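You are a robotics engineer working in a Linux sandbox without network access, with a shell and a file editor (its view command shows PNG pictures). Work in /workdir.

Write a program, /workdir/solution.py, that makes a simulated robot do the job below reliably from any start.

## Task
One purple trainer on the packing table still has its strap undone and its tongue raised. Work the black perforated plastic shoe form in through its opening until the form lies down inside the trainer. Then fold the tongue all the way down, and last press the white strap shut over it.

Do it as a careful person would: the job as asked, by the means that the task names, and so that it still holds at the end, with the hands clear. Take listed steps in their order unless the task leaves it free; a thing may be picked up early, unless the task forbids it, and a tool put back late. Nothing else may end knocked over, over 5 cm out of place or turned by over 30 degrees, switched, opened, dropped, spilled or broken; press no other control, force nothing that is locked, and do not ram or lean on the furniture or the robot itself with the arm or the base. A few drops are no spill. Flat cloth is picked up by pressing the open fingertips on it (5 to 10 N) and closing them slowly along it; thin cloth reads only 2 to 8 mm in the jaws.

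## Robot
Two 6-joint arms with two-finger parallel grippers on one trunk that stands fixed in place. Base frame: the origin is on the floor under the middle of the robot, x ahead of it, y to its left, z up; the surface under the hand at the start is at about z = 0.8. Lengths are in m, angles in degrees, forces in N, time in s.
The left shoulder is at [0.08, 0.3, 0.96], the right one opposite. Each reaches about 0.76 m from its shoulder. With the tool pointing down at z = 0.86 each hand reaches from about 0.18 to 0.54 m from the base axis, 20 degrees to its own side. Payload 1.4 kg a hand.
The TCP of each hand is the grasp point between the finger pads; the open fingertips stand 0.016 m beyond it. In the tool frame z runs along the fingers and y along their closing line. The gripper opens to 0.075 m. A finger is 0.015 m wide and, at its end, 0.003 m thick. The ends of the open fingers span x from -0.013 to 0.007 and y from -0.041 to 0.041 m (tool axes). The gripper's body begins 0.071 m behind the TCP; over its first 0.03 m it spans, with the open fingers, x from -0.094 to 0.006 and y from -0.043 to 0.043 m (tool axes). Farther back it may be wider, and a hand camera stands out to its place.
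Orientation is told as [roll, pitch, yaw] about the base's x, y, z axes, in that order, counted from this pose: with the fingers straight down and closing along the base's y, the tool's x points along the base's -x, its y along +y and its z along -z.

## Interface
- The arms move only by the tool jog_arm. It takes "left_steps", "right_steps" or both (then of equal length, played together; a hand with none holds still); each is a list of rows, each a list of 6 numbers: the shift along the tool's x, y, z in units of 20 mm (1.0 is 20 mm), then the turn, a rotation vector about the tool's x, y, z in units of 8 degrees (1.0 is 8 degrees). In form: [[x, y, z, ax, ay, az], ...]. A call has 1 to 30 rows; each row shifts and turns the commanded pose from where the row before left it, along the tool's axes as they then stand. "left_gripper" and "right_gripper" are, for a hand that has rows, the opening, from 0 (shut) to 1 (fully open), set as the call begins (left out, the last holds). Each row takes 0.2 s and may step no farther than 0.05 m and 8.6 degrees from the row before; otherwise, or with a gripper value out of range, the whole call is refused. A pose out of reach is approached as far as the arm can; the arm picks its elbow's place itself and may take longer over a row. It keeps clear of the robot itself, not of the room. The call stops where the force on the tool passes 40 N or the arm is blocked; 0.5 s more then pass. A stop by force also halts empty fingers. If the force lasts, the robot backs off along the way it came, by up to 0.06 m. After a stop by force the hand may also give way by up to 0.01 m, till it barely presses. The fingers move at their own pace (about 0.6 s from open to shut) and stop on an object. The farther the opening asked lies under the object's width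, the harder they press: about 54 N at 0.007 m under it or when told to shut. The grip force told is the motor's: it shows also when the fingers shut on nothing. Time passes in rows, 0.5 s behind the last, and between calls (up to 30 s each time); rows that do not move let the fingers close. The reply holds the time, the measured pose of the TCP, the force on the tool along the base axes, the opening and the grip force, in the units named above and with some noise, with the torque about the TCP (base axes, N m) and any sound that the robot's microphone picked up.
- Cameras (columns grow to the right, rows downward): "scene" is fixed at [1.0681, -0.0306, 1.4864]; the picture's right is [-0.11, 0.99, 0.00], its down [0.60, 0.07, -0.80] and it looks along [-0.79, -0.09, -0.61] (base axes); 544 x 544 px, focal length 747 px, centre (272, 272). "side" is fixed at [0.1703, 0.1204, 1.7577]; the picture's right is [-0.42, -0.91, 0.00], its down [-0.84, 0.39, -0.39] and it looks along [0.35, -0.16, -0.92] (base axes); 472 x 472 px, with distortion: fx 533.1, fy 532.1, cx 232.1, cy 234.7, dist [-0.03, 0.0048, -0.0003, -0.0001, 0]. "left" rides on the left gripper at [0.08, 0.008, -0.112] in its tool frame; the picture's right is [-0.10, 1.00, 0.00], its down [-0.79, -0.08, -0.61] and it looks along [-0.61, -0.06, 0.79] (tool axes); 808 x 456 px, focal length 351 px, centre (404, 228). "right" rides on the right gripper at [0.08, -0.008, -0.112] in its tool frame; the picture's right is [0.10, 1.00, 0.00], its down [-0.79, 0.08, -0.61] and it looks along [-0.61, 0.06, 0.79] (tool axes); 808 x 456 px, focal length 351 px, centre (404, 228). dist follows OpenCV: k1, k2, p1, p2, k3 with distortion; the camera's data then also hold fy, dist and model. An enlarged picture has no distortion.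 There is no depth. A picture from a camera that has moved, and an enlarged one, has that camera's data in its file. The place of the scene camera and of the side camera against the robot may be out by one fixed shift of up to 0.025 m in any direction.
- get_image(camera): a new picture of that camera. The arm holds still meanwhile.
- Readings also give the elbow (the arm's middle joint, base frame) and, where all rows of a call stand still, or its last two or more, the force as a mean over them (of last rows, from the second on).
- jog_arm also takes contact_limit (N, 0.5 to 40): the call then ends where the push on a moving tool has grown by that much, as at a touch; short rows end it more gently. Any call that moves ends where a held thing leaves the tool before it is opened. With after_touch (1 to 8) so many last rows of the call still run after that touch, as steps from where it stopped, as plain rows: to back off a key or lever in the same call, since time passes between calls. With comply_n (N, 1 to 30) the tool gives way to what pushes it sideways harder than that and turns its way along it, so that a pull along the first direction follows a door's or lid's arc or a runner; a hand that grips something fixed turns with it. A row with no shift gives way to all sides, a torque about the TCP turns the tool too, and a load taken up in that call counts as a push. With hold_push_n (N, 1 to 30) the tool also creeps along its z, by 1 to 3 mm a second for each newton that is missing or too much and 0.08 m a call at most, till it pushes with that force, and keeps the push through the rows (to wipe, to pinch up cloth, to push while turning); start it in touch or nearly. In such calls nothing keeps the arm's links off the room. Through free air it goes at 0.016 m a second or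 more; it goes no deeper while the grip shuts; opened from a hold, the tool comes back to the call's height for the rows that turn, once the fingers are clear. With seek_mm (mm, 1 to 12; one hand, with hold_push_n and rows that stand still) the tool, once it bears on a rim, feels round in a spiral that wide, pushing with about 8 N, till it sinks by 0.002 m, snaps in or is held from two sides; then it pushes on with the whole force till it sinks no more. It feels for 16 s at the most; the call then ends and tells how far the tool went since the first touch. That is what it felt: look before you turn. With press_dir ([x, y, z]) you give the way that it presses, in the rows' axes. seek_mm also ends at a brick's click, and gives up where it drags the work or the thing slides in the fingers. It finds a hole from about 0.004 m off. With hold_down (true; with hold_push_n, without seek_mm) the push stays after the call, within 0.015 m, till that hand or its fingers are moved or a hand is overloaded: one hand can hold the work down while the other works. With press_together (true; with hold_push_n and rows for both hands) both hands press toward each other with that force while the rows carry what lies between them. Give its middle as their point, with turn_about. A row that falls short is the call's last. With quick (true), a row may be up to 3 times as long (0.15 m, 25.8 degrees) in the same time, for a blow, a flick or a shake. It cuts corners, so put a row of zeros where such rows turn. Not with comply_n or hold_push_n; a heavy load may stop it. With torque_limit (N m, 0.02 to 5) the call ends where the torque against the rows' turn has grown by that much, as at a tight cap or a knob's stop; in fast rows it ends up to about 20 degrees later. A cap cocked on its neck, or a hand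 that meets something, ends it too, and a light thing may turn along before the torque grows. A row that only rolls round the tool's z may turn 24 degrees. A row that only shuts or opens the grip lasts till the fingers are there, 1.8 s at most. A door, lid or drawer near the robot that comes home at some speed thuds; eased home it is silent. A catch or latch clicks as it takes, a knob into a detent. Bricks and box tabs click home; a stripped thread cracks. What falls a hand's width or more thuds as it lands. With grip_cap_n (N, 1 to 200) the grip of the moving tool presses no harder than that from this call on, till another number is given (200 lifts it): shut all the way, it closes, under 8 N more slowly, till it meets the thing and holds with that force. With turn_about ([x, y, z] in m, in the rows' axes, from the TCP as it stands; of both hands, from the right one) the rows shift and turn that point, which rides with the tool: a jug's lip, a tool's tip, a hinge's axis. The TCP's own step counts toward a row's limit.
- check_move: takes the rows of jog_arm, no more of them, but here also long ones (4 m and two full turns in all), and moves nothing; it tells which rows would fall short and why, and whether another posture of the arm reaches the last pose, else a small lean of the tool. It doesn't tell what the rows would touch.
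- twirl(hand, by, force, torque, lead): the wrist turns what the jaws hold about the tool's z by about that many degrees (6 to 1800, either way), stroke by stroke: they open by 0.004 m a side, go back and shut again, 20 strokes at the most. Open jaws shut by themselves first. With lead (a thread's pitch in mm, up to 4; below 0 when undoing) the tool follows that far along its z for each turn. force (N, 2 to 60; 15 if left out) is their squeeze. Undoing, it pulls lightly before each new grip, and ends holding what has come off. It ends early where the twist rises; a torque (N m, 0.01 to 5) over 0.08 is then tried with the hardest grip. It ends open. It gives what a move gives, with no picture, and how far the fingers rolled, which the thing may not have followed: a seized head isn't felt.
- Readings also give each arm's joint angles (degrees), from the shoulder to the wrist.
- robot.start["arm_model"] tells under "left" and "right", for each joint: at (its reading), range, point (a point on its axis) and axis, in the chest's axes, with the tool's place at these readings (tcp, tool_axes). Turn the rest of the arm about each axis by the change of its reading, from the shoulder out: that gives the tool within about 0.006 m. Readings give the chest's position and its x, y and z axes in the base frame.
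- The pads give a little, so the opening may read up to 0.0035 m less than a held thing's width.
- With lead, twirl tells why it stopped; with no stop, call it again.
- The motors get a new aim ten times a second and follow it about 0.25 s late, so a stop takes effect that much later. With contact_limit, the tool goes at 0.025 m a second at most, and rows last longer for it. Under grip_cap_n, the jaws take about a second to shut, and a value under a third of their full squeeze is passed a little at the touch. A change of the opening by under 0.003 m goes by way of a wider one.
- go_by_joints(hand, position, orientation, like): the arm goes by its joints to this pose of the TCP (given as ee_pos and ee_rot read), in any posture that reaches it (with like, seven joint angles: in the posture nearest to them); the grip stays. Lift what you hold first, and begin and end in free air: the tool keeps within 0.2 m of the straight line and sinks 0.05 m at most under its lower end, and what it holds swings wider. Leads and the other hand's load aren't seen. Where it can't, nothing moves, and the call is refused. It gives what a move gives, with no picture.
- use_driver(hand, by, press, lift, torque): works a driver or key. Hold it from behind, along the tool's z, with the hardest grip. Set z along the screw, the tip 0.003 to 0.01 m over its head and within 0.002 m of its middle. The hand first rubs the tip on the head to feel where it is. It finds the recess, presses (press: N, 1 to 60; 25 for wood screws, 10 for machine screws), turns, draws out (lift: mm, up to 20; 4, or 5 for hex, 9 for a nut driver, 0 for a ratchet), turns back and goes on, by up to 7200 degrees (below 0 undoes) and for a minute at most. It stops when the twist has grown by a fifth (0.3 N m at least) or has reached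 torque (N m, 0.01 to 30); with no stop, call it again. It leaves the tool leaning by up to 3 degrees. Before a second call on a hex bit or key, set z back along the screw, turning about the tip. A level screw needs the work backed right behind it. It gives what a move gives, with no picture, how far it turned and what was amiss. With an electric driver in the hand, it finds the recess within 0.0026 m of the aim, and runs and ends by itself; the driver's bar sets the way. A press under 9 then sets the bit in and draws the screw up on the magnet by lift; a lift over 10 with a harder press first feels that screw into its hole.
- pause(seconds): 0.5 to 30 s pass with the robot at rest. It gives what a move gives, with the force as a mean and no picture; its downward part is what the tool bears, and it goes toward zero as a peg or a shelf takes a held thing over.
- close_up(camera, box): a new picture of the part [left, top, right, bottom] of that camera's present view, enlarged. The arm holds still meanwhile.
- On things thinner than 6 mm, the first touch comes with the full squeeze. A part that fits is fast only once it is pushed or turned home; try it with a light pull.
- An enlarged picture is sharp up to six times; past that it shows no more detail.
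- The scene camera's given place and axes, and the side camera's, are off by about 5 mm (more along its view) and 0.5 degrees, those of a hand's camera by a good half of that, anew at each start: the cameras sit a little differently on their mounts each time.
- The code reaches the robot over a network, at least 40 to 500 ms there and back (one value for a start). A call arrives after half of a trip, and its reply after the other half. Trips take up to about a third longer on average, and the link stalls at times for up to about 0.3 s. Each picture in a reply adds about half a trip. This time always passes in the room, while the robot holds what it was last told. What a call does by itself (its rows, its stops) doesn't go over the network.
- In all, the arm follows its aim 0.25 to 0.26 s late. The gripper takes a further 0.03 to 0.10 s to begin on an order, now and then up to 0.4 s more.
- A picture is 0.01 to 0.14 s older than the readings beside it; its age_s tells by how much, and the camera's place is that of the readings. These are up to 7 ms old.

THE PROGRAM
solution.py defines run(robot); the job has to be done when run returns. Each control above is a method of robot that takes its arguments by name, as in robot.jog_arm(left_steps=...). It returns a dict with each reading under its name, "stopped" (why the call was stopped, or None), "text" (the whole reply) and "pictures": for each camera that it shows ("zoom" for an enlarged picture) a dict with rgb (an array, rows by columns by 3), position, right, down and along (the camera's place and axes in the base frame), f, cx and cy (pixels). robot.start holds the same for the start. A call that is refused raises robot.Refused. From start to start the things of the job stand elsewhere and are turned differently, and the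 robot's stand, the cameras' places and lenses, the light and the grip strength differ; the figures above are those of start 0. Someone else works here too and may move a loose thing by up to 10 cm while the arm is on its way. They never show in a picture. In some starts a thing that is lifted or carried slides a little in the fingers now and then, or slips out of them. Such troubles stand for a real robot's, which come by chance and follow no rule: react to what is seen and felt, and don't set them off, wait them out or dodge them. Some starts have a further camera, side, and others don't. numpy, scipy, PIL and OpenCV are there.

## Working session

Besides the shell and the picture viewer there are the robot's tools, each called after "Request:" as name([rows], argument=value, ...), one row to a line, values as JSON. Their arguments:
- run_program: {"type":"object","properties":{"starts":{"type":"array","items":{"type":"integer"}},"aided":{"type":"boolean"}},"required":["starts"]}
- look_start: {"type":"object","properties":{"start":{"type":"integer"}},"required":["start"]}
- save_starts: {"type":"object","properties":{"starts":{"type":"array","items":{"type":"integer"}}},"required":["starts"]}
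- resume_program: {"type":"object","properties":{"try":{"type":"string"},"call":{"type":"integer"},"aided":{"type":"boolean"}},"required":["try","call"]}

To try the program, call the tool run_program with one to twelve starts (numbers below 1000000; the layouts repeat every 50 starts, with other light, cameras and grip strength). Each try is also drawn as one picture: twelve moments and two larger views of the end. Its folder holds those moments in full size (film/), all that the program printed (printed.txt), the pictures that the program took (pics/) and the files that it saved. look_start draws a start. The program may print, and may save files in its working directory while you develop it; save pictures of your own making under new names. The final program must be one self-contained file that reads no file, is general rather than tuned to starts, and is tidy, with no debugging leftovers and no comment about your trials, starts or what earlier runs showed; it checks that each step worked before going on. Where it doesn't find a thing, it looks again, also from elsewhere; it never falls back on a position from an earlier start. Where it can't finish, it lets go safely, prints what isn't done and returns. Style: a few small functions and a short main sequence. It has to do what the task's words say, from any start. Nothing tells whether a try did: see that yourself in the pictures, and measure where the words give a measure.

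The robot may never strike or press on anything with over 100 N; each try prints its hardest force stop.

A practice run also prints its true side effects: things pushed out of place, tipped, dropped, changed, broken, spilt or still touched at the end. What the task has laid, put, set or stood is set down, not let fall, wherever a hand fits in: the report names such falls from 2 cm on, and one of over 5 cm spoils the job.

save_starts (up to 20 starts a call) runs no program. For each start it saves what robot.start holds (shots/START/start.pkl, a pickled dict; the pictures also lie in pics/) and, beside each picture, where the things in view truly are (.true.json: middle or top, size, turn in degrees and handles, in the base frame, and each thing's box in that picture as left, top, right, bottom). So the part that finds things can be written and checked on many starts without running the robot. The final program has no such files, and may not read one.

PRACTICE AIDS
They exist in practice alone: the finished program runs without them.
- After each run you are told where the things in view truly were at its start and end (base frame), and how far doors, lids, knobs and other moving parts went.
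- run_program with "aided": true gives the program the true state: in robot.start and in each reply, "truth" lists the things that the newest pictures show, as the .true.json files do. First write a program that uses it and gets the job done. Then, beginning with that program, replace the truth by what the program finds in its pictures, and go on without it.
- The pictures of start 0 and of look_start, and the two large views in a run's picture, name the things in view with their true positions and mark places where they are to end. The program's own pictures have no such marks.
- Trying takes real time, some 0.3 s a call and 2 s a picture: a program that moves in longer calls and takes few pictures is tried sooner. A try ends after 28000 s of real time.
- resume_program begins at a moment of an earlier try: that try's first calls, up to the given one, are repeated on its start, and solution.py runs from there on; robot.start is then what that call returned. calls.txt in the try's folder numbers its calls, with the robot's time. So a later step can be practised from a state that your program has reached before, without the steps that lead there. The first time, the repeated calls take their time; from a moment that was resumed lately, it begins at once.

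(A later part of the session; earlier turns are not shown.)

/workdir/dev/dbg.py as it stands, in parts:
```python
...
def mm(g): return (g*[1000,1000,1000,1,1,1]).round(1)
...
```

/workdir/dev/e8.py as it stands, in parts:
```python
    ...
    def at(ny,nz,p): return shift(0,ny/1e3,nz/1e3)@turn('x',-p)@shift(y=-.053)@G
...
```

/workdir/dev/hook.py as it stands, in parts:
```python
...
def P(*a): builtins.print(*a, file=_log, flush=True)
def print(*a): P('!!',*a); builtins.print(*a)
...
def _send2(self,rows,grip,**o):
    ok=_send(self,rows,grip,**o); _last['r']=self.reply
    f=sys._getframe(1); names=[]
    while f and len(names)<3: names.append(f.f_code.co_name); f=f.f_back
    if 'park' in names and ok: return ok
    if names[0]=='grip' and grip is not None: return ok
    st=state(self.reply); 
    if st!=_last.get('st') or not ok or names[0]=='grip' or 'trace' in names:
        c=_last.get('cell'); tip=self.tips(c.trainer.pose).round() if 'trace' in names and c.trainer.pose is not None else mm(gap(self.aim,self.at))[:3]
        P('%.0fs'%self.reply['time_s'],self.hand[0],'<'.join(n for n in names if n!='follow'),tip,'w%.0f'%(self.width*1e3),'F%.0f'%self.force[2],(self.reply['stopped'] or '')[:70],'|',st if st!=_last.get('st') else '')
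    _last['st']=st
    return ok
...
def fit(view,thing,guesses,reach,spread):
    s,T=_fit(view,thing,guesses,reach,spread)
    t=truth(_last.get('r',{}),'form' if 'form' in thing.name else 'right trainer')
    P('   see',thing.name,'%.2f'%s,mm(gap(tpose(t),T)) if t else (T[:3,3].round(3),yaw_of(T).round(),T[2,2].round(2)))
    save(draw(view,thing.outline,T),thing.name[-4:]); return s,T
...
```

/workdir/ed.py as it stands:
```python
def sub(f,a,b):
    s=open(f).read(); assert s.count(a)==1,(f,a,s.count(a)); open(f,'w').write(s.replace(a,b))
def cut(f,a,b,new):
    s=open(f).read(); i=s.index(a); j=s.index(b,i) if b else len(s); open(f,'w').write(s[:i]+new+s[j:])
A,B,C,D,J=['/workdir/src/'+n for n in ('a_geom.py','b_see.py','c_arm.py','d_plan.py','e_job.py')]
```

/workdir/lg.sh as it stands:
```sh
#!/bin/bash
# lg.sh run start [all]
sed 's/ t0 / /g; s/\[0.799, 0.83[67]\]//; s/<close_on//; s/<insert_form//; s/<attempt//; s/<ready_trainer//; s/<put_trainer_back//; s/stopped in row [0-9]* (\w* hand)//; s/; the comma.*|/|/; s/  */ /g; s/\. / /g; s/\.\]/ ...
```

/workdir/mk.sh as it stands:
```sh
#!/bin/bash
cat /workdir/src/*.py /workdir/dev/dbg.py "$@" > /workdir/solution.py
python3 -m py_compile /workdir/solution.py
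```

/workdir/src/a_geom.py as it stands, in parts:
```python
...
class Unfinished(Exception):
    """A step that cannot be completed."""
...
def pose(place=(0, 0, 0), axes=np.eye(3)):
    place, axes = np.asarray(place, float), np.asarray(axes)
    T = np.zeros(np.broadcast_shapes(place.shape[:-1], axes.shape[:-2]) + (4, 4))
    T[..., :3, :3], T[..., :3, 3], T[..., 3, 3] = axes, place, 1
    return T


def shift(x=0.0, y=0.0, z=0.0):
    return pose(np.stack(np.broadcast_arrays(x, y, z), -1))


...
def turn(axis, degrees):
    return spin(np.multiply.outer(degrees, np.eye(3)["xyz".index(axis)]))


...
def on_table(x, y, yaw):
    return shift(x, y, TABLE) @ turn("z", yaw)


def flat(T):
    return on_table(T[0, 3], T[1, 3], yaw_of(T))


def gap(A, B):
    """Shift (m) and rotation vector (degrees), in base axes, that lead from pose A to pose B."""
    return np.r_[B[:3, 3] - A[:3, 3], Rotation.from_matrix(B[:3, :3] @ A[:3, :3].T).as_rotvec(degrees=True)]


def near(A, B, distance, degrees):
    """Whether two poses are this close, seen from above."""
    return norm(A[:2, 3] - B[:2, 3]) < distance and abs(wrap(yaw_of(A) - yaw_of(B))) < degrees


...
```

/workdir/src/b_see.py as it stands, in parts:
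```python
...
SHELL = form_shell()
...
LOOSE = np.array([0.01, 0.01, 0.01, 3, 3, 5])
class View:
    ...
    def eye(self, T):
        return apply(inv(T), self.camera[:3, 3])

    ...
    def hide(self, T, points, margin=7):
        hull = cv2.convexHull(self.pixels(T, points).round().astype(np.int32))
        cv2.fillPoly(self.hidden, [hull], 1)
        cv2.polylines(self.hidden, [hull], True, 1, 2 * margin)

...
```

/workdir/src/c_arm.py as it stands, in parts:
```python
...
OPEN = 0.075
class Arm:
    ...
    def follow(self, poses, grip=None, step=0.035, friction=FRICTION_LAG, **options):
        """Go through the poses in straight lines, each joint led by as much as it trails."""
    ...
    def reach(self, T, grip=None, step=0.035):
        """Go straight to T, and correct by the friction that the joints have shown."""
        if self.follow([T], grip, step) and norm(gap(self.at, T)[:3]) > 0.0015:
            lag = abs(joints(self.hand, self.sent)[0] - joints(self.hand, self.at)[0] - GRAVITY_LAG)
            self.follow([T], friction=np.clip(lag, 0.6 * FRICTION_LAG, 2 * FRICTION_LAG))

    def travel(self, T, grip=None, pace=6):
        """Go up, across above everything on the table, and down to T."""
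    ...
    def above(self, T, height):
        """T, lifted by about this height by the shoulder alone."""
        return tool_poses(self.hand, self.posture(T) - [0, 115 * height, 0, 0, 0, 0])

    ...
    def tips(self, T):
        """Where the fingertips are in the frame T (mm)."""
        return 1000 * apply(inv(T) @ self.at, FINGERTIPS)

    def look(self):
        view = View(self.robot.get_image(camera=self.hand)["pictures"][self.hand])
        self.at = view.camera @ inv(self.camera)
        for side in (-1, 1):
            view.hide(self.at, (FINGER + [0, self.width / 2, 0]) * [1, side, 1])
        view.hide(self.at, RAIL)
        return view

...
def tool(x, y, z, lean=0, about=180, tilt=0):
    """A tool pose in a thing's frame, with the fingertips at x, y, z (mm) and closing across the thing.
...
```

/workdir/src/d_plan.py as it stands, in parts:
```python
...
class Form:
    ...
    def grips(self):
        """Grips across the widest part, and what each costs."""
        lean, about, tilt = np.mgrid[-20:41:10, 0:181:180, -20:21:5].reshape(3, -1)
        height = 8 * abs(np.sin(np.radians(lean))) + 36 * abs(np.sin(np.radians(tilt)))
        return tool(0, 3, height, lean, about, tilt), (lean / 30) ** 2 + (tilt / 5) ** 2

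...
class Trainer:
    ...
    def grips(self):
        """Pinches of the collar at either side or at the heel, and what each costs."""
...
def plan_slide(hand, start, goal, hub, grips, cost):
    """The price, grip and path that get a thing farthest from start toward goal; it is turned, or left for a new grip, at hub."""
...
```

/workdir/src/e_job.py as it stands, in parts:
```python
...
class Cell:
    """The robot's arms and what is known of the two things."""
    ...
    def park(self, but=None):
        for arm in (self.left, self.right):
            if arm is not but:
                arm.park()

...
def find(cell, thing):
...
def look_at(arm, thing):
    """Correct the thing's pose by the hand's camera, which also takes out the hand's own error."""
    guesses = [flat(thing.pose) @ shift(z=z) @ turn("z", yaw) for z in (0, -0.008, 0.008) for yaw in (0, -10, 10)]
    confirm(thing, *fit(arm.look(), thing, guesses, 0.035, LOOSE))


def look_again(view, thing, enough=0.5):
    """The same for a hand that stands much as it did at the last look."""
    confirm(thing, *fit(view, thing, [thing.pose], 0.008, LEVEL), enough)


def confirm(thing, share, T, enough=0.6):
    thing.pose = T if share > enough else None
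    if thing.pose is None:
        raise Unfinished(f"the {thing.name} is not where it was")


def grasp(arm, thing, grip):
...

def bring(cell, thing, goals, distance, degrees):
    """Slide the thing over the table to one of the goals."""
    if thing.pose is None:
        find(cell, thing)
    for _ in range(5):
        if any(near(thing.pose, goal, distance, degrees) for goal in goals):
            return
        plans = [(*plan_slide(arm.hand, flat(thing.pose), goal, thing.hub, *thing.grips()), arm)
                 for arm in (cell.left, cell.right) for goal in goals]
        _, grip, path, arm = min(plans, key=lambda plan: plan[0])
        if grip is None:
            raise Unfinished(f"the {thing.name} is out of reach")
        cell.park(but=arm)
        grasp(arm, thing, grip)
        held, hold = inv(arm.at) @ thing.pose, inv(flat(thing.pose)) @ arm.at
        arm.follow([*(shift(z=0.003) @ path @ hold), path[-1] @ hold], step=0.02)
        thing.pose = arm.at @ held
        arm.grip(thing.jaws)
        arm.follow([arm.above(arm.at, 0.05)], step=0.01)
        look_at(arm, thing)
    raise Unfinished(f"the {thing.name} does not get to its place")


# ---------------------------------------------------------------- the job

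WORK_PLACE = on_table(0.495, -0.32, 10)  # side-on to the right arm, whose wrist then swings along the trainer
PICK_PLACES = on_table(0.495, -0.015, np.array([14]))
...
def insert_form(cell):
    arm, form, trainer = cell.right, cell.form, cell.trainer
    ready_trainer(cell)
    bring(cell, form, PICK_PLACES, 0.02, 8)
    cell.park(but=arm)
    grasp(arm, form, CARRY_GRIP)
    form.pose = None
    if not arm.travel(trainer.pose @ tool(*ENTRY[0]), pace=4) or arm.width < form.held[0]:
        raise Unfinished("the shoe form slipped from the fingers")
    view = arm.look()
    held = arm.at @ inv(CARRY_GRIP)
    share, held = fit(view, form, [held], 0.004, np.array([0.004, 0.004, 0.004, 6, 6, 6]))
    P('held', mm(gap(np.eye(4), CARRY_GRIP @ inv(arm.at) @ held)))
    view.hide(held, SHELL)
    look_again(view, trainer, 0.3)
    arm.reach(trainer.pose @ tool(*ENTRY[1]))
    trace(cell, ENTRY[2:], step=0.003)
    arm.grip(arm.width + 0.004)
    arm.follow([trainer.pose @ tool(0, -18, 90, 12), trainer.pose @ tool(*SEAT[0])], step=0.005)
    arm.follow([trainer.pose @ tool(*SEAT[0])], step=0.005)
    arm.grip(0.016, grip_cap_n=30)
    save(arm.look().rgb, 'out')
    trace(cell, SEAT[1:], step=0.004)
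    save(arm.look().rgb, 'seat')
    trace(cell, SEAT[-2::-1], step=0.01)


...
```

View /workdir/pics/a.png

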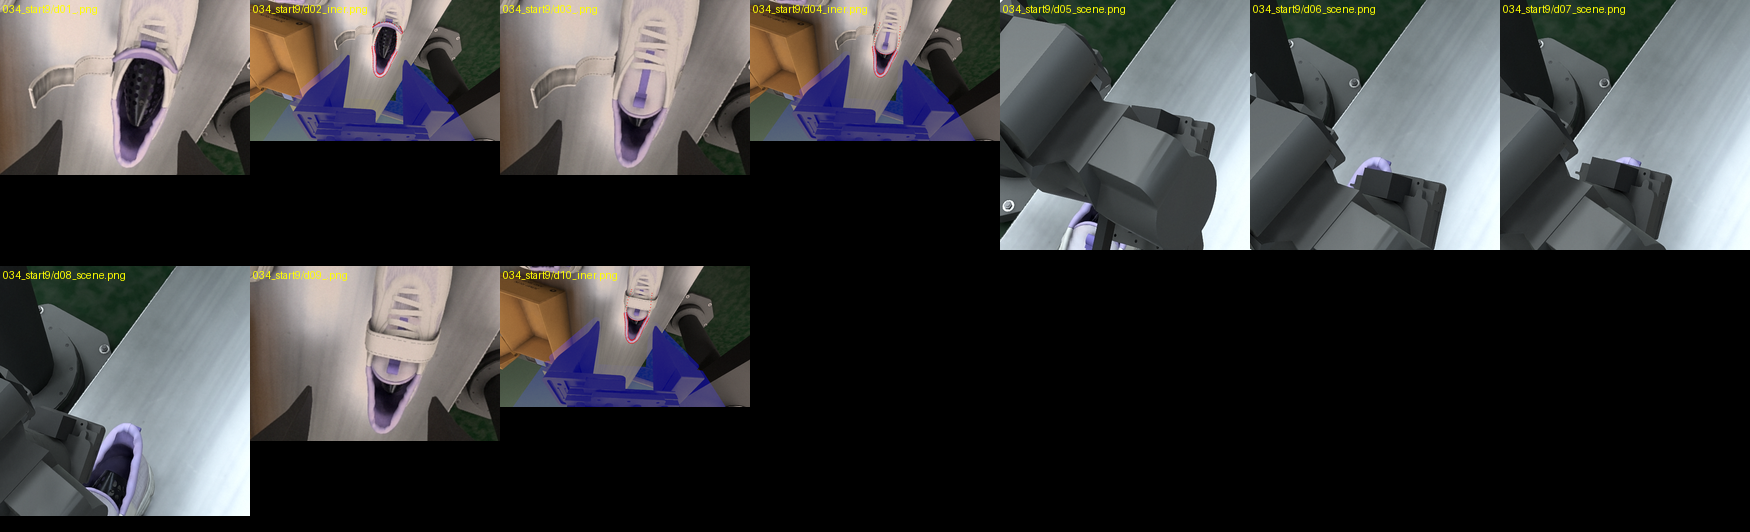

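```bash
cd /workdir && python3 - <<'E'
from ed import *
cut(J,"def bring(","# ---------------------------------------------------------------- the job",'''def bring(cell, thing, goal, distance, degrees):
    """Slide the thing over the table till it is this close to the goal."""
    if thing.pose is None:
        find(cell, thing)
    for _ in range(5):
        if near(thing.pose, goal, distance, degrees):
            return
        plans = [(*plan_slide(arm.hand, flat(thing.pose), goal, thing.hub, *thing.grips()), arm) for arm in (cell.left, cell.right)]
        _, grip, path, arm = min(plans, key=lambda plan: plan[0])
        if grip is None:
            raise Unfinished(f"the {thing.name} is out of reach")
        cell.park(but=arm)
        grasp(arm, thing, grip)
        held, hold = inv(arm.at) @ thing.pose, inv(flat(thing.pose)) @ arm.at
        arm.follow([*(shift(z=0.003) @ path @ hold), path[-1] @ hold], step=0.02)
        thing.pose = arm.at @ held
        arm.grip(thing.jaws)
        arm.follow([arm.above(arm.at, 0.05)], step=0.01)
        look_at(arm, thing)
    raise Unfinished(f"the {thing.name} does not get to its place")


''')
cut(J,"WORK_PLACE = ",None,'''WORK_PLACE = on_table(0.51, -0.33, -170)  # side-on to the right arm, with the heel toward the form
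PICK_PLACE = on_table(0.505, -0.08, -146)
WALL_GRIP = tool(-17, -43, 4, -35, 194)  # on the form's left wall, with one finger inside its open end
ROLLED = shift(x=-0.016, y=0.005) @ turn("y", -16) @ shift(x=0.016)  # how the form gives way to that pinch
IN_HAND = np.array([0.004, 0.004, 0.004, 8, 8, 8])

# The form's way in the trainer's frame: x, y, z of its nose (mm) and how far the nose points down.
CARRY = [(-20, -150, 30, 0), (-35, -145, 120, 15), (-45, -50, 120, 35)]
ENTRY = [(0, -50, 115, 42), (0, -48, 94, 48), (0, -10, 51, 45), (0, 7, 35, 42), (0, 22, 24, 38), (0, 42, 19, 30)]

# Fingertip paths in the trainer's frame, as arguments of tool().
VIEWPOINT = (0, 10, 195, 5)
SEAT = [(0, -22, 140, 20), (0, -38, 100, 20), (0, -36, 65, 20), (0, -30, 25, 20)]
TONGUE_SWEEP = [(0, 72, 170, 10), (0, 72, 118, 10), (0, 25, 118, 10), (0, 5, 110, 10), (0, -9, 98, 10), (0, -12, 60, 10)]
STRAP_SWEEP = [(-50, -35, 195, 20), (-110, -35, 175, 20, 180, -26), (-114, 3, 135, 20, 180, -26), (-50, 3, 123, 20, 180, -15),
               (-30, 3, 118, 20, 180, -12), (-10, 3, 108, 20, 180, -9), (12, 3, 92, 20, 180, -6), (16, 3, 52, 20, 180, -6)]


def trace(cell, points, step=0.006):
    if not cell.right.follow([cell.trainer.pose @ tool(*point) for point in points], step=step):
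        raise Unfinished("the arm was stopped: " + cell.right.reply["stopped"])


def press(cell, points, width):
    """Sweep the fingertips through the points and come back to the viewpoint; the height (mm) at which they met resistance."""
    cell.right.grip(width, grip_cap_n=200)
    trace(cell, points[:1], 0.02)
    trace(cell, points[1:])
    height = cell.right.tips(cell.trainer.pose)[2]
    x, y, _, *leans = points[-1]
    trace(cell, [(x, y, 135, *leans), VIEWPOINT], 0.012)
    return height


def survey(cell):
    """Have the trainer at the work place; the right hand's view down on it."""
    arm, trainer = cell.right, cell.trainer
    bring(cell, trainer, WORK_PLACE, 0.03, 12)
    cell.park(but=arm)
    arm.travel(trainer.pose @ tool(*VIEWPOINT), OPEN)
    view = look_at(arm, trainer)
    if not near(trainer.pose, WORK_PLACE, 0.03, 12):
        raise Unfinished("the trainer is not at the work place")
    return view


def pick_form(arm, form):
    """Slip a finger into the form's open end, along the table, and pinch its wall."""
    behind = shift(0.006, -0.026) @ WALL_GRIP
    arm.travel(arm.above(form.pose @ WALL_GRIP, 0.06), 0.02)
    look_at(arm, form)
    arm.reach(arm.above(form.pose @ behind, 0.012))
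    look_again(arm.look(), form)
    arm.follow([shift(z=-0.012) @ form.pose @ behind], step=0.005)
    level = shift(z=arm.at[2, 3] - (form.pose @ behind)[2, 3]) @ form.pose
    arm.follow([level @ behind, level @ WALL_GRIP], step=0.004)
    arm.grip(0, grip_cap_n=200)


def grip_seen(arm, form):
    """The hand's view, and the tool's pose in the frame of the form that it holds."""
    view = arm.look()
    share, T = fit(view, form, [arm.at @ inv(WALL_GRIP) @ ROLLED], 0.012, IN_HAND)
    P('held', mm(gap(np.eye(4), WALL_GRIP @ inv(arm.at) @ T)))
    if share < 0.7:
        raise Unfinished("the shoe form has slipped in the fingers")
    view.hide(T, SHELL)
    return view, inv(T) @ arm.at


def lead_form(cell, points, grip, step):
    poses = [cell.trainer.pose @ pose(np.divide(nose, 1000)) @ turn("x", -pitch) @ shift(y=-0.0535) @ grip for *nose, pitch in points]
    if not cell.right.follow(poses, step=step):
        raise Unfinished("the arm was stopped: " + cell.right.reply["stopped"])


def insert_form(cell):
    arm, form, trainer = cell.right, cell.form, cell.trainer
    survey(cell)
    bring(cell, form, PICK_PLACE, 0.025, 8)
    cell.park(but=arm)
    pick_form(arm, form)
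    form.pose = None
    lead_form(cell, CARRY, inv(ROLLED) @ WALL_GRIP, 0.015)
    view, grip = grip_seen(arm, form)
    look_again(view, trainer, 0.35)
    lead_form(cell, ENTRY, grip, 0.005)
    arm.grip(0.01)
    lead_form(cell, [(0, 22, 34, 36), (0, 5, 70, 45)], grip, 0.004)
    P('seat', press(cell, SEAT, 0.016))


def fold_tongue(cell):
    survey(cell)
    P('tongue', press(cell, TONGUE_SWEEP, 0.02))
    cell.trainer.tongue = 0


def press_strap(cell):
    survey(cell)
    P('strap', press(cell, STRAP_SWEEP, 0))
    cell.trainer.strap_shut = True
    survey(cell)


def put_trainer_back(cell):
    if cell.trainer.home is not None:
        bring(cell, cell.trainer, cell.trainer.home, 0.02, 12)


def attempt(step, cell, tries=4):
    """Do the step; after a mishap let go, back off and begin it anew."""
    for _ in range(tries):
        try:
            step(cell)
            return True
        except Unfinished as mishap:
            print(f"{step.__name__}: {mishap}")
            for arm in (cell.left, cell.right):
                arm.grip(arm.width + 0.015)
            cell.park()
    return False


def run(robot):
    cell = Cell(robot)
    steps = [insert_form, fold_tongue, press_strap]
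    while steps and attempt(steps[0], cell):
        steps.pop(0)
    if not attempt(put_trainer_back, cell):
        steps.append(put_trainer_back)
    cell.park()
    if steps:
        print("Not done:", ", ".join(step.__name__ for step in steps))
''')
sub(J,'''    confirm(thing, *fit(arm.look(), thing, guesses, 0.035, LOOSE))
''','''    view = arm.look()
    confirm(thing, *fit(view, thing, guesses, 0.035, LOOSE))
    return view
''')
sub('/workdir/dev/hook.py',"names[0]=='grip' or 'trace' in names:","names[0]=='grip':")
E
./mk.sh dev/hook.py; cat > ins.sh <<'E'
#!/bin/bash
for d in /workdir/runs/$1_start*; do s=${d##*start}; echo "== $s"; /workdir/lg.sh $1 $s | awk '/^held/{print; n=1; next} n>0{print; n--; next} /!!|lead_form|pick_form|^seat|^tongue|^strap/{print}' | sed 's/| shoe [^f]*form/|/; s/\(\.[0-9]\)[0-9]\{5,\}/\1/'; /workdir/lg.sh $1 $s | grep shoe | tail -1 | cut -d'|' -f2; done
E
```

```text
(no output)
```

Request:
run_program(starts=[0,17,18,2], aided=true)

```text
start 0: the program ran to its end; ended at 258 s after 108 calls; force stops 0; side effects: none; picture: runs/035_start0/film.png
truly, at the start (base frame, m): small shoe form middle [0.459, 0.069, 0.818], turned 46.0 degrees; small purple right trainer middle [0.567, -0.144, 0.852], turned 160.0 degrees; shoe tongue middle [0.555, -0.175, 0.903], turned to 75.0 degrees (shut 0.0, open 75.0); hook-and-loop strap middle [0.622, -0.168, 0.882], turned to 88.0 degrees (shut 0.0, open 88.0); outer side of the collar middle [0.552, -0.103, 0.871], turned to -0.0 degrees (shut 0.0, open 28.0); inner side of the collar middle [0.605, -0.122, 0.871], turned to -0.0 degrees (shut 0.0, open 28.0); strap end middle [0.641, -0.175, 0.936], turned to 70.4 degrees (shut 0.0, open 70.0); check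 card middle [0.73, 0.19, 0.8], turned -88.0 degrees; outer side of the collar middle [0.765, -0.379, 0.871], turned to -0.0 degrees (shut 0.0, open 28.0); inner side of the collar middle [0.77, -0.435, 0.871], turned to -0.0 degrees (shut 0.0, open 28.0); crepe rubber block middle [0.71, 0.06, 0.81], turned -78.0 degrees; strap end middle [0.802, -0.373, 0.869], turned to -0.0 degrees (shut 0.0, open 70.0); shoe tongue middle [0.797, -0.405, 0.879], turned to -0.0 degrees (shut 0.0, open 75.0); small purple left trainer middle [0.801, -0.405, 0.852], turned -86.0 degrees; hook-and-loop strap middle [0.805, -0.422, 0.883], turned to -0.0 degrees (shut 0.0, open 88.0); top drawer middle [0.662, 0.58, 0.661], slid to 0.0 (shut 0.0, open 0.415)
truly, at the end (base frame, m): small shoe form middle [0.566, -0.16, 0.84], turned 165.0 degrees; small purple right trainer middle [0.572, -0.153, 0.852], turned 165.0 degrees; shoe tongue middle [0.573, -0.149, 0.879], turned to 0.0 degrees (shut 0.0, open 75.0); hook-and-loop strap middle [0.588, -0.16, 0.883], turned to -0.0 degrees (shut 0.0, open 88.0)
truly, parts that move: shoe tongue turns from 0 (shut) to 75 (open) degrees: 75 at the start, 75 to 75 on the way, 75 at the end; hook-and-loop strap turns from 0 (shut) to 88 (open) degrees: 88 at the start, 88 to 88 on the way, 88 at the end; outer side of the collar turns from 0 (shut) to 28 (open) degrees: -0 at the start, -0 to -0 on the way, -0 at the end; inner side of the collar turns from 0 (shut) to 28 (open) degrees: -0 at the start, -0 to -0 on the way, -0 at the end; strap end turns from 0 (shut) to 70 (open) degrees: 70.4 at the start, 70.4 to 70.4 on the way, 70.4 at the end; outer side of the collar turns from 0 (shut) to 28 (open) degrees: -0 at the start, -0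 to -0 on the way, -0 at the end; inner side of the collar turns from 0 (shut) to 28 (open) degrees: -0 at the start, -0 to -0 on the way, -0 at the end; strap end turns from 0 (shut) to 70 (open) degrees: -0 at the start, -0 to -0 on the way, -0 at the end

start 17: the program ran to its end; ended at 340 s after 136 calls; force stops 0; side effects: shoe p was pushed out of place; picture: runs/035_start17/film.png
truly, at the start (base frame, m): small shoe form middle [0.477, 0.036, 0.818], turned -75.0 degrees; small purple right trainer middle [0.586, -0.142, 0.852], turned 119.0 degrees; shoe tongue middle [0.557, -0.157, 0.903], turned to 75.0 degrees (shut 0.0, open 75.0); hook-and-loop strap middle [0.613, -0.195, 0.882], turned to 88.0 degrees (shut 0.0, open 88.0); strap end middle [0.622, -0.213, 0.936], turned to 70.4 degrees (shut 0.0, open 70.0); inner side of the collar middle [0.629, -0.15, 0.871], turned to -0.0 degrees (shut 0.0, open 28.0); outer side of the collar middle [0.602, -0.1, 0.871], turned to -0.0 degrees (shut 0.0, open 28.0); check card middle [0.73, 0.19, 0.8], turned -88.0 degrees; outer side of the collar middle [0.765, -0.379, 0.871], turned to -0.0 degrees (shut 0.0, open 28.0); crepe rubber block middle [0.71, 0.06, 0.81], turned -78.0 degrees; small purple left trainer middle [0.801, -0.405, 0.852], turned -86.0 degrees; top drawer middle [0.662, 0.58, 0.661], slid to 0.0 (shut 0.0, open 0.415)
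truly, at the end (base frame, m): small shoe form middle [0.504, -0.245, 0.84], turned 118.0 degrees; small purple right trainer middle [0.511, -0.242, 0.852], turned 115.0 degrees; shoe tongue middle [0.515, -0.24, 0.879], turned to 0.4 degrees (shut 0.0, open 75.0); hook-and-loop strap middle [0.516, -0.259, 0.883], turned to -0.0 degrees (shut 0.0, open 88.0); strap end middle [0.495, -0.215, 0.869], turned to -0.0 degrees (shut 0.0, open 70.0); inner side of the collar middle [0.554, -0.253, 0.871], turned to -0.0 degrees (shut 0.0, open 28.0); outer side of the collar middle [0.529, -0.202, 0.871], turned to -0.0 degrees (shut 0.0, open 28.0)
truly, parts that move: shoe tongue turns from 0 (shut) to 75 (open) degrees: 75 at the start, -0 to 75 on the way, 0.4 at the end; hook-and-loop strap turns from 0 (shut) to 88 (open) degrees: 88 at the start, -0 to 88 on the way, -0 at the end; strap end turns from 0 (shut) to 70 (open) degrees: 70.4 at the start, -0 to 70.4 on the way, -0 at the end; inner side of the collar turns from 0 (shut) to 28 (open) degrees: -0 at the start, -0 to -0 on the way, -0 at the end; outer side of the collar turns from 0 (shut) to 28 (open) degrees: -0 at the start, -0 to -0 on the way, -0 at the end; outer side of the collar turns from 0 (shut) to 28 (open) degrees: -0 at the start, -0 to -0 on the way, -0 at the end; top drawer slides from 0 (shut) to 415 (open) mm: 0 at the start, 0 to 0 on the way, 0 at the end; shoe box lid turns from 0 (shut) to 125 (open) degrees: 108 at the start, 108 to 108 on the way, 108 at the end
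put_trainer_back: a finger came down on the collar
put_trainer_back: a finger came down on the collar
put_trainer_back: a finger came down on the collar
put_trainer_back: a finger came down on the collar
Not done: put_trainer_back

start 18: the program ran to its end; ended at 423 s after 193 calls; force stops 0; side effects: none; picture: runs/035_start18/film.png
truly, at the start (base frame, m): small shoe form middle [0.505, 0.146, 0.818], turned 133.0 degrees; small purple right trainer middle [0.539, -0.231, 0.852], turned 69.0 degrees; shoe tongue middle [0.508, -0.219, 0.903], turned to 75.0 degrees (shut 0.0, open 75.0); hook-and-loop strap middle [0.515, -0.286, 0.882], turned to 88.0 degrees (shut 0.0, open 88.0); strap end middle [0.507, -0.305, 0.936], turned to 70.4 degrees (shut 0.0, open 70.0); inner side of the collar middle [0.56, -0.269, 0.871], turned to -0.0 degrees (shut 0.0, open 28.0); outer side of the collar middle [0.58, -0.216, 0.871], turned to -0.0 degrees (shut 0.0, open 28.0); check card middle [0.68, 0.14, 0.8], turned -88.0 degrees; outer side of the collar middle [0.715, -0.429, 0.871], turned to -0.0 degrees (shut 0.0, open 28.0); inner side of the collar middle [0.72, -0.485, 0.871], turned to -0.0 degrees (shut 0.0, open 28.0); strap end middle [0.752, -0.423, 0.869], turned to -0.0 degrees (shut 0.0, open 70.0); shoe tongue middle [0.747, -0.455, 0.879], turned to -0.0 degrees (shut 0.0, open 75.0); small purple left trainer middle [0.751, -0.455, 0.852], turned -86.0 degrees; top drawer middle [0.612, 0.53, 0.661], slid to 0.0 (shut 0.0, open 0.415); crepe rubber block middle [0.66, 0.01, 0.81], turned -78.0 degrees; shoe box middle [0.81, -0.21, 0.855], turned -180.0 degrees
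truly, at the end (base frame, m): small shoe form middle [0.543, -0.23, 0.84], turned 63.0 degrees; small purple right trainer middle [0.549, -0.234, 0.852], turned 64.0 degrees; shoe tongue middle [0.553, -0.236, 0.879], turned to 0.2 degrees (shut 0.0, open 75.0); hook-and-loop strap middle [0.539, -0.248, 0.883], turned to -0.0 degrees (shut 0.0, open 88.0); inner side of the collar middle [0.568, -0.274, 0.871], turned to -0.0 degrees (shut 0.0, open 28.0); strap end middle [0.56, -0.204, 0.869], turned to -0.0 degrees (shut 0.0, open 70.0); outer side of the collar middle [0.592, -0.223, 0.871], turned to -0.0 degrees (shut 0.0, open 28.0)
truly, parts that move: shoe tongue turns from 0 (shut) to 75 (open) degrees: 75 at the start, 75 to 75 on the way, 75 at the end; hook-and-loop strap turns from 0 (shut) to 88 (open) degrees: 88 at the start, -0 to 88 on the way, -0 at the end; strap end turns from 0 (shut) to 70 (open) degrees: 70.4 at the start, 70.4 to 70.4 on the way, 70.4 at the end; inner side of the collar turns from 0 (shut) to 28 (open) degrees: -0 at the start, -0 to -0 on the way, -0 at the end; outer side of the collar turns from 0 (shut) to 28 (open) degrees: -0 at the start, -0 to -0 on the way, -0 at the end; outer side of the collar turns from 0 (shut) to 28 (open) degrees: -0 at the start, -0 to -0 on the way, -0 at the end; inner side of the collar turns from 0 (shut) to 28 (open) degrees: -0 at the start, -0 to -0 on the way, -0 at the end; strap end turns from 0 (shut) to 70 (open) degrees: -0 at the start, -0 to -0 on the way, -0 at the end
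insert_form: the shoe form is not where it was
insert_form: the fingers missed the shoe form
insert_form: the fingers missed the shoe form

start 2: the program ran to its end; ended at 32 s after 19 calls; force stops 0; side effects: none; picture: runs/035_start2/film.png
truly, at the start (base frame, m): small shoe form middle [0.509, 0.006, 0.818], turned 39.0 degrees; small purple right trainer middle [0.563, -0.23, 0.852], turned -50.0 degrees; shoe tongue middle [0.589, -0.209, 0.903], turned to 75.0 degrees (shut 0.0, open 75.0); hook-and-loop strap middle [0.527, -0.182, 0.882], turned to 88.0 degrees (shut 0.0, open 88.0); inner side of the collar middle [0.52, -0.23, 0.871], turned to -0.0 degrees (shut 0.0, open 28.0); outer side of the collar middle [0.556, -0.273, 0.871], turned to -0.0 degrees (shut 0.0, open 28.0); strap end middle [0.514, -0.167, 0.936], turned to 70.4 degrees (shut 0.0, open 70.0); check card middle [0.73, 0.19, 0.8], turned -88.0 degrees; outer side of the collar middle [0.765, -0.379, 0.871], turned to -0.0 degrees (shut 0.0, open 28.0); inner side of the collar middle [0.77, -0.435, 0.871], turned to -0.0 degrees (shut 0.0, open 28.0); crepe rubber block middle [0.71, 0.06, 0.81], turned -78.0 degrees; strap end middle [0.802, -0.373, 0.869], turned to -0.0 degrees (shut 0.0, open 70.0); shoe tongue middle [0.797, -0.405, 0.879], turned to -0.0 degrees (shut 0.0, open 75.0); small purple left trainer middle [0.801, -0.405, 0.852], turned -86.0 degrees; top drawer middle [0.662, 0.58, 0.661], slid to 0.0 (shut 0.0, open 0.415)
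truly, at the end (base frame, m): small shoe form middle [0.509, 0.006, 0.818], turned 39.0 degrees; small purple right trainer middle [0.563, -0.23, 0.852], turned -50.0 degrees; shoe tongue middle [0.589, -0.209, 0.903], turned to 75.0 degrees (shut 0.0, open 75.0); hook-and-loop strap middle [0.527, -0.182, 0.882], turned to 88.0 degrees (shut 0.0, open 88.0); inner side of the collar middle [0.52, -0.23, 0.871], turned to -0.0 degrees (shut 0.0, open 28.0); outer side of the collar middle [0.556, -0.273, 0.871], turned to -0.0 degrees (shut 0.0, open 28.0); strap end middle [0.514, -0.167, 0.936], turned to 70.4 degrees (shut 0.0, open 70.0)
truly, parts that move: shoe tongue turns from 0 (shut) to 75 (open) degrees: 75 at the start, 75 to 75 on the way, 75 at the end; hook-and-loop strap turns from 0 (shut) to 88 (open) degrees: 88 at the start, 88 to 88 on the way, 88 at the end; inner side of the collar turns from 0 (shut) to 28 (open) degrees: -0 at the start, -0 to -0 on the way, -0 at the end; outer side of the collar turns from 0 (shut) to 28 (open) degrees: -0 at the start, -0 to -0 on the way, -0 at the end; strap end turns from 0 (shut) to 70 (open) degrees: 70.4 at the start, 70.4 to 70.4 on the way, 70.4 at the end; outer side of the collar turns from 0 (shut) to 28 (open) degrees: -0 at the start, -0 to -0 on the way, -0 at the end; inner side of the collar turns from 0 (shut) to 28 (open) degrees: -0 at the start, -0 to -0 on the way, -0 at the end; strap end turns from 0 (shut) to 70 (open) degrees: -0 at the start, -0 to -0 on the way, -0 at the end
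insert_form: the trainer is out of reach
insert_form: the trainer is out of reach
insert_form: the trainer is out of reach
insert_form: the trainer is out of reach
Not done: insert_form, fold_tongue, press_strap
```

```bash
cd /workdir && ./ins.sh 035
```

```text
== 0
152s r grip<pick_form [-0.6 -0.1 1.7] w0 F-0 | [-68 -235 27] y17 t18 [.796 .857]
156s r lead_form [0.1 -1.1 2.1] w0 F-4 | [-48 -76 178] y-2 t32 [.934 1.022]
held [-2.9 6.1 7 1.1 -16.2 -0.3]
 see trainer .67 [3.5 4.8 4.4 1.9 -1 -1.2]
166s r lead_form [-0.2 1 -0.1] w0 F2 | [-0 3 65] y-2 t29 [.823 .907]
173s r lead_form [-0.7 -0.9 0.1] w10 F-3 | [3 7 40] y0 t2 [.819 .86]
seat 53.4
tongue 82.2
strap 9.4
 shoe [.572 -.153] 165 form [4 8 40] y0 t2 [.819 .86] tg 0 st -0.0
== 17
122s r reach<pick_form [-0.5 4.2 1.1] w20 F3 | [-49 -231 18] y34 
129s r pick_form [-0.3 -1.1 1.1] w20 F1 | [-56 -222 18] y34 
132s r grip<pick_form [0.8 -1.5 1.4] w0 F1 | [-61 -225 25] y32 t15 [.797 .853]
137s r lead_form [-0 -0.5 0.5] w0 F-3 | [-40 -83 161] y-1 t34 [.915 1.006]
held [-2.2 9.3 5.7 2 -15.5 -1.3]
 see trainer .55 [8.4 -5.7 -1.9 -1.1 1.1 2.7]
148s r lead_form [0.4 2.2 2.3] w0 F3 | [-3 6 62] y1 t31 [.819 .905]
155s r lead_form [-0 -1.2 0.8] w10 F-3 | [1 7 40] y2 t2 [.819 .86]
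seat 57.2
tongue 84.4
strap 94.7
!! put_trainer_back: a finger came down on the collar
!! put_trainer_back: a finger came down on the collar
!! put_trainer_back: a finger came down on the collar
!! put_trainer_back: a finger came down on the collar
!! Not done: put_trainer_back
 shoe [.511 -.242] 115 form [0 8 40] y3 t2 [.819 .86] tg -0 st -0.0
== 18
!! insert_form: the form is not where it was
!! insert_form: the fingers missed the form
!! insert_form: the fingers missed the form
316s r pick_form [-2.6 6.2 1.1] w20 F-1 | [-24 -253 18] y28 
318s r grip<pick_form [1.8 0.2 0.4] w0 F0 | [-37 -250 27] y27 t19 [.797 .858]
323s r lead_form [0.8 0.2 -5.5] w0 F-2 | [-55 -74 147] y1 t37 [.899 .996]
held [-1.9 11.1 3.5 -5.3 -15.1 -0.8]
 see trainer .79 [-6 1 0.9 -2 -0.1 -2.2]
333s r lead_form [4.3 0.2 9.1] w0 F6 | [0 3 66] y0 t27 [.825 .908]
340s r lead_form [0.8 1.4 -5 ] w10 F-3 | [3 1 40] y-4 t3 [.819 .861]
seat 55.3
tongue 85.2
strap 88.0
 shoe [.549 -.234] 64 form [1 7 40] y-1 t2 [.819 .86] tg 0.2 st -0.0
== 2
!! insert_form: the trainer is out of reach
!! insert_form: the trainer is out of reach
!! insert_form: the trainer is out of reach
!! insert_form: the trainer is out of reach
!! Not done: insert_form fold_tongue press_strap
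 shoe [.563 -.23] -50 form [-215 110 18] y89 
```

```bash
cd /workdir && ./lg.sh 035 18 | sed 's/| shoe [^f]*form/|/' | grep -v "grip<run" | sed -n 8,48p; ./lg.sh 035 2 | head -2;  ./lg.sh 035 17 | sed 's/form .*//' | grep -A14 ^strap
```

```text
 see trainer .72 [-7.4 1.2 0 -1.8 0.1 -2.8]
 see trainer .94 [-0.4 -8.4 2.1 -2.3 0.1 -2.9]
 see form 1.00 [8.3 -16.1 -0.2 -0 0 -0.2]
 see form .96 [-1.4 11.8 13.3 1.3 -0.4 -4.1]
67s r reach<grasp [-1.9 0.8 2.6] w72 F-2 | [-62 -470 18] y-55 [0.8 .836]
68s r reach<grasp [-0.9 0.7 0.1] w72 F2 | [-59 -413 18] y-65 
 see form .07 [-17.3 56 13.3 1.3 -0.5 5.8]
!! insert_form: the form is not where it was
 see trainer .94 [0.7 -6.5 0.9 -2 -0 -2.9]
 see form 1.00 [9.6 -15.4 -0.2 0 0 -0.2]
 see form .94 [3.2 12.9 10.3 0.5 -1.6 -4.1]
 see form .95 [0.2 12.2 11.1 0.5 -1.7 -3.8]
122s r grip<grasp [2.3 0.3 1.8] w49 F0 | [-60 -414 19] y-65 t2 [.799 .838]
124s r bring [0 0 0] w29 F-1 : the held thing left the tool| [-85 -388 18] y-54 
126s r grip<bring [0.5 -0.1 0.5] w72 F1 | 
 see form .94 [2.2 9 12.7 1.5 -1.5 -3.6]
 see form .85 [4.8 12.6 8.9 0.2 -0.6 -4.7]
 see form .85 [1.9 10.3 9.7 0.2 -0.7 -4.5]
143s r grip<grasp [1.1 0.8 2.4] w48 F1 | [-87 -388 19] y-53 t3 [.799 .839]
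145s r bring [0 0 0] w26 F0 : the held thing left the tool; the comm | [-78 -381 18] y-48 
148s r grip<bring [0.3 -0.2 0.4] w72 F0 | [-78 -380 18] y-48 
 see form .95 [-0.1 9.3 10.2 1.5 -0.9 -3.4]
 see form .98 [2.1 14.1 8.9 0.4 -0.5 -4.5]
 see form .88 [-0.9 11.1 9.3 0.5 -0.6 -3.4]
164s r grip<grasp [5.9 4.8 11.8] w38 F2 | [-85 -381 18] y-47 
!! insert_form: the fingers missed the form
 see trainer .94 [0.6 -6.5 0.6 -1.9 -0.2 -2.8]
 see form .98 [0.9 12.1 9.9 0.4 -1.1 -4.2]
 see form .93 [1.1 8 10 0.4 -1.1 -3.5]
204s r grip<grasp [0.6 3.6 8.5] w46 F3 | [-89 -381 21] y-46 t7 [.799 .842]
!! insert_form: the fingers missed the form
 see trainer .93 [0.3 -6.8 0.7 -2 -0.1 -3 ]
 see form .89 [4.4 17.1 7.2 0.3 -1.3 -5.9]
 see form .88 [-0.8 12.6 8.4 0.4 -1.3 -4.3]
243s r grip<grasp [1.4 0.3 1.6] w50 F-1 | [-88 -384 18] y-44 t1 
244s r bring [0 0 0] w33 F-1 : the held thing left the tool| [-82 -387 18] y-41 
247s r grip<bring [0.1 0.8 0.7] w72 F1 | [-83 -387 18] y-41 
 see form .95 [1.4 8.4 11.4 1.5 -1.2 -3.3]
 see form .98 [-1.4 -7.1 -2.2 0.1 0.5 -1.4]
 see form .81 [-0.3 -5.4 -1.9 0.1 0.5 -1.5]
279s l grip<grasp [-0.5 -1.2 3.3] w50 F1 | [-85 -386 19] y-41 t2 [.799 .838]
 see trainer .97 [231.5 -181 -0.1 0 -0 -35.1]
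!! insert_form: the trainer is out of reach
strap 94.76459439210034
 see trainer .78 [-0.3 0.3 -7 0.1 1 2.8]
 see trainer .76 [7.7 -4.2 -0 -1.4 -0.6 2.5]
 see trainer .79 [6.9 -1.6 0 -1.3 -0.6 2.8]
228s r grip<grasp [1.9 0.7 -0.1] w8 F1 | shoe [.511 -.321] -172 t1 
233s r bring [2.1 -3.8 1.7] w8 F-1 | shoe [.515 -.244 .853] 115 t1 
236s r grip<bring [3.8 -3.5 1.9] w42 F1 | shoe [.513 -.242] 115 
238s r bring [2.8 -0.5 1.2] w42 F-1 | shoe [.513 -.242] 115 
 see trainer .83 [-0.5 -6 -1.5 -0.3 0.7 1.5]
 see trainer .83 [-5.4 -11.8 2.1 -1.9 2 1.7]
 see trainer .76 [-4.7 -7.5 1.2 -1.9 1.9 1.6]
252s r close_on<grasp [14.1 2.4 16.8] w42 F5 | shoe [.513 -.242] 115 
!! put_trainer_back: a finger came down on the collar
254s l grip<run [-2.9 -1.1 1.4] w75 F1 | 
257s r grip<run [15.4 2.3 16.2] w56 F4 | 
```

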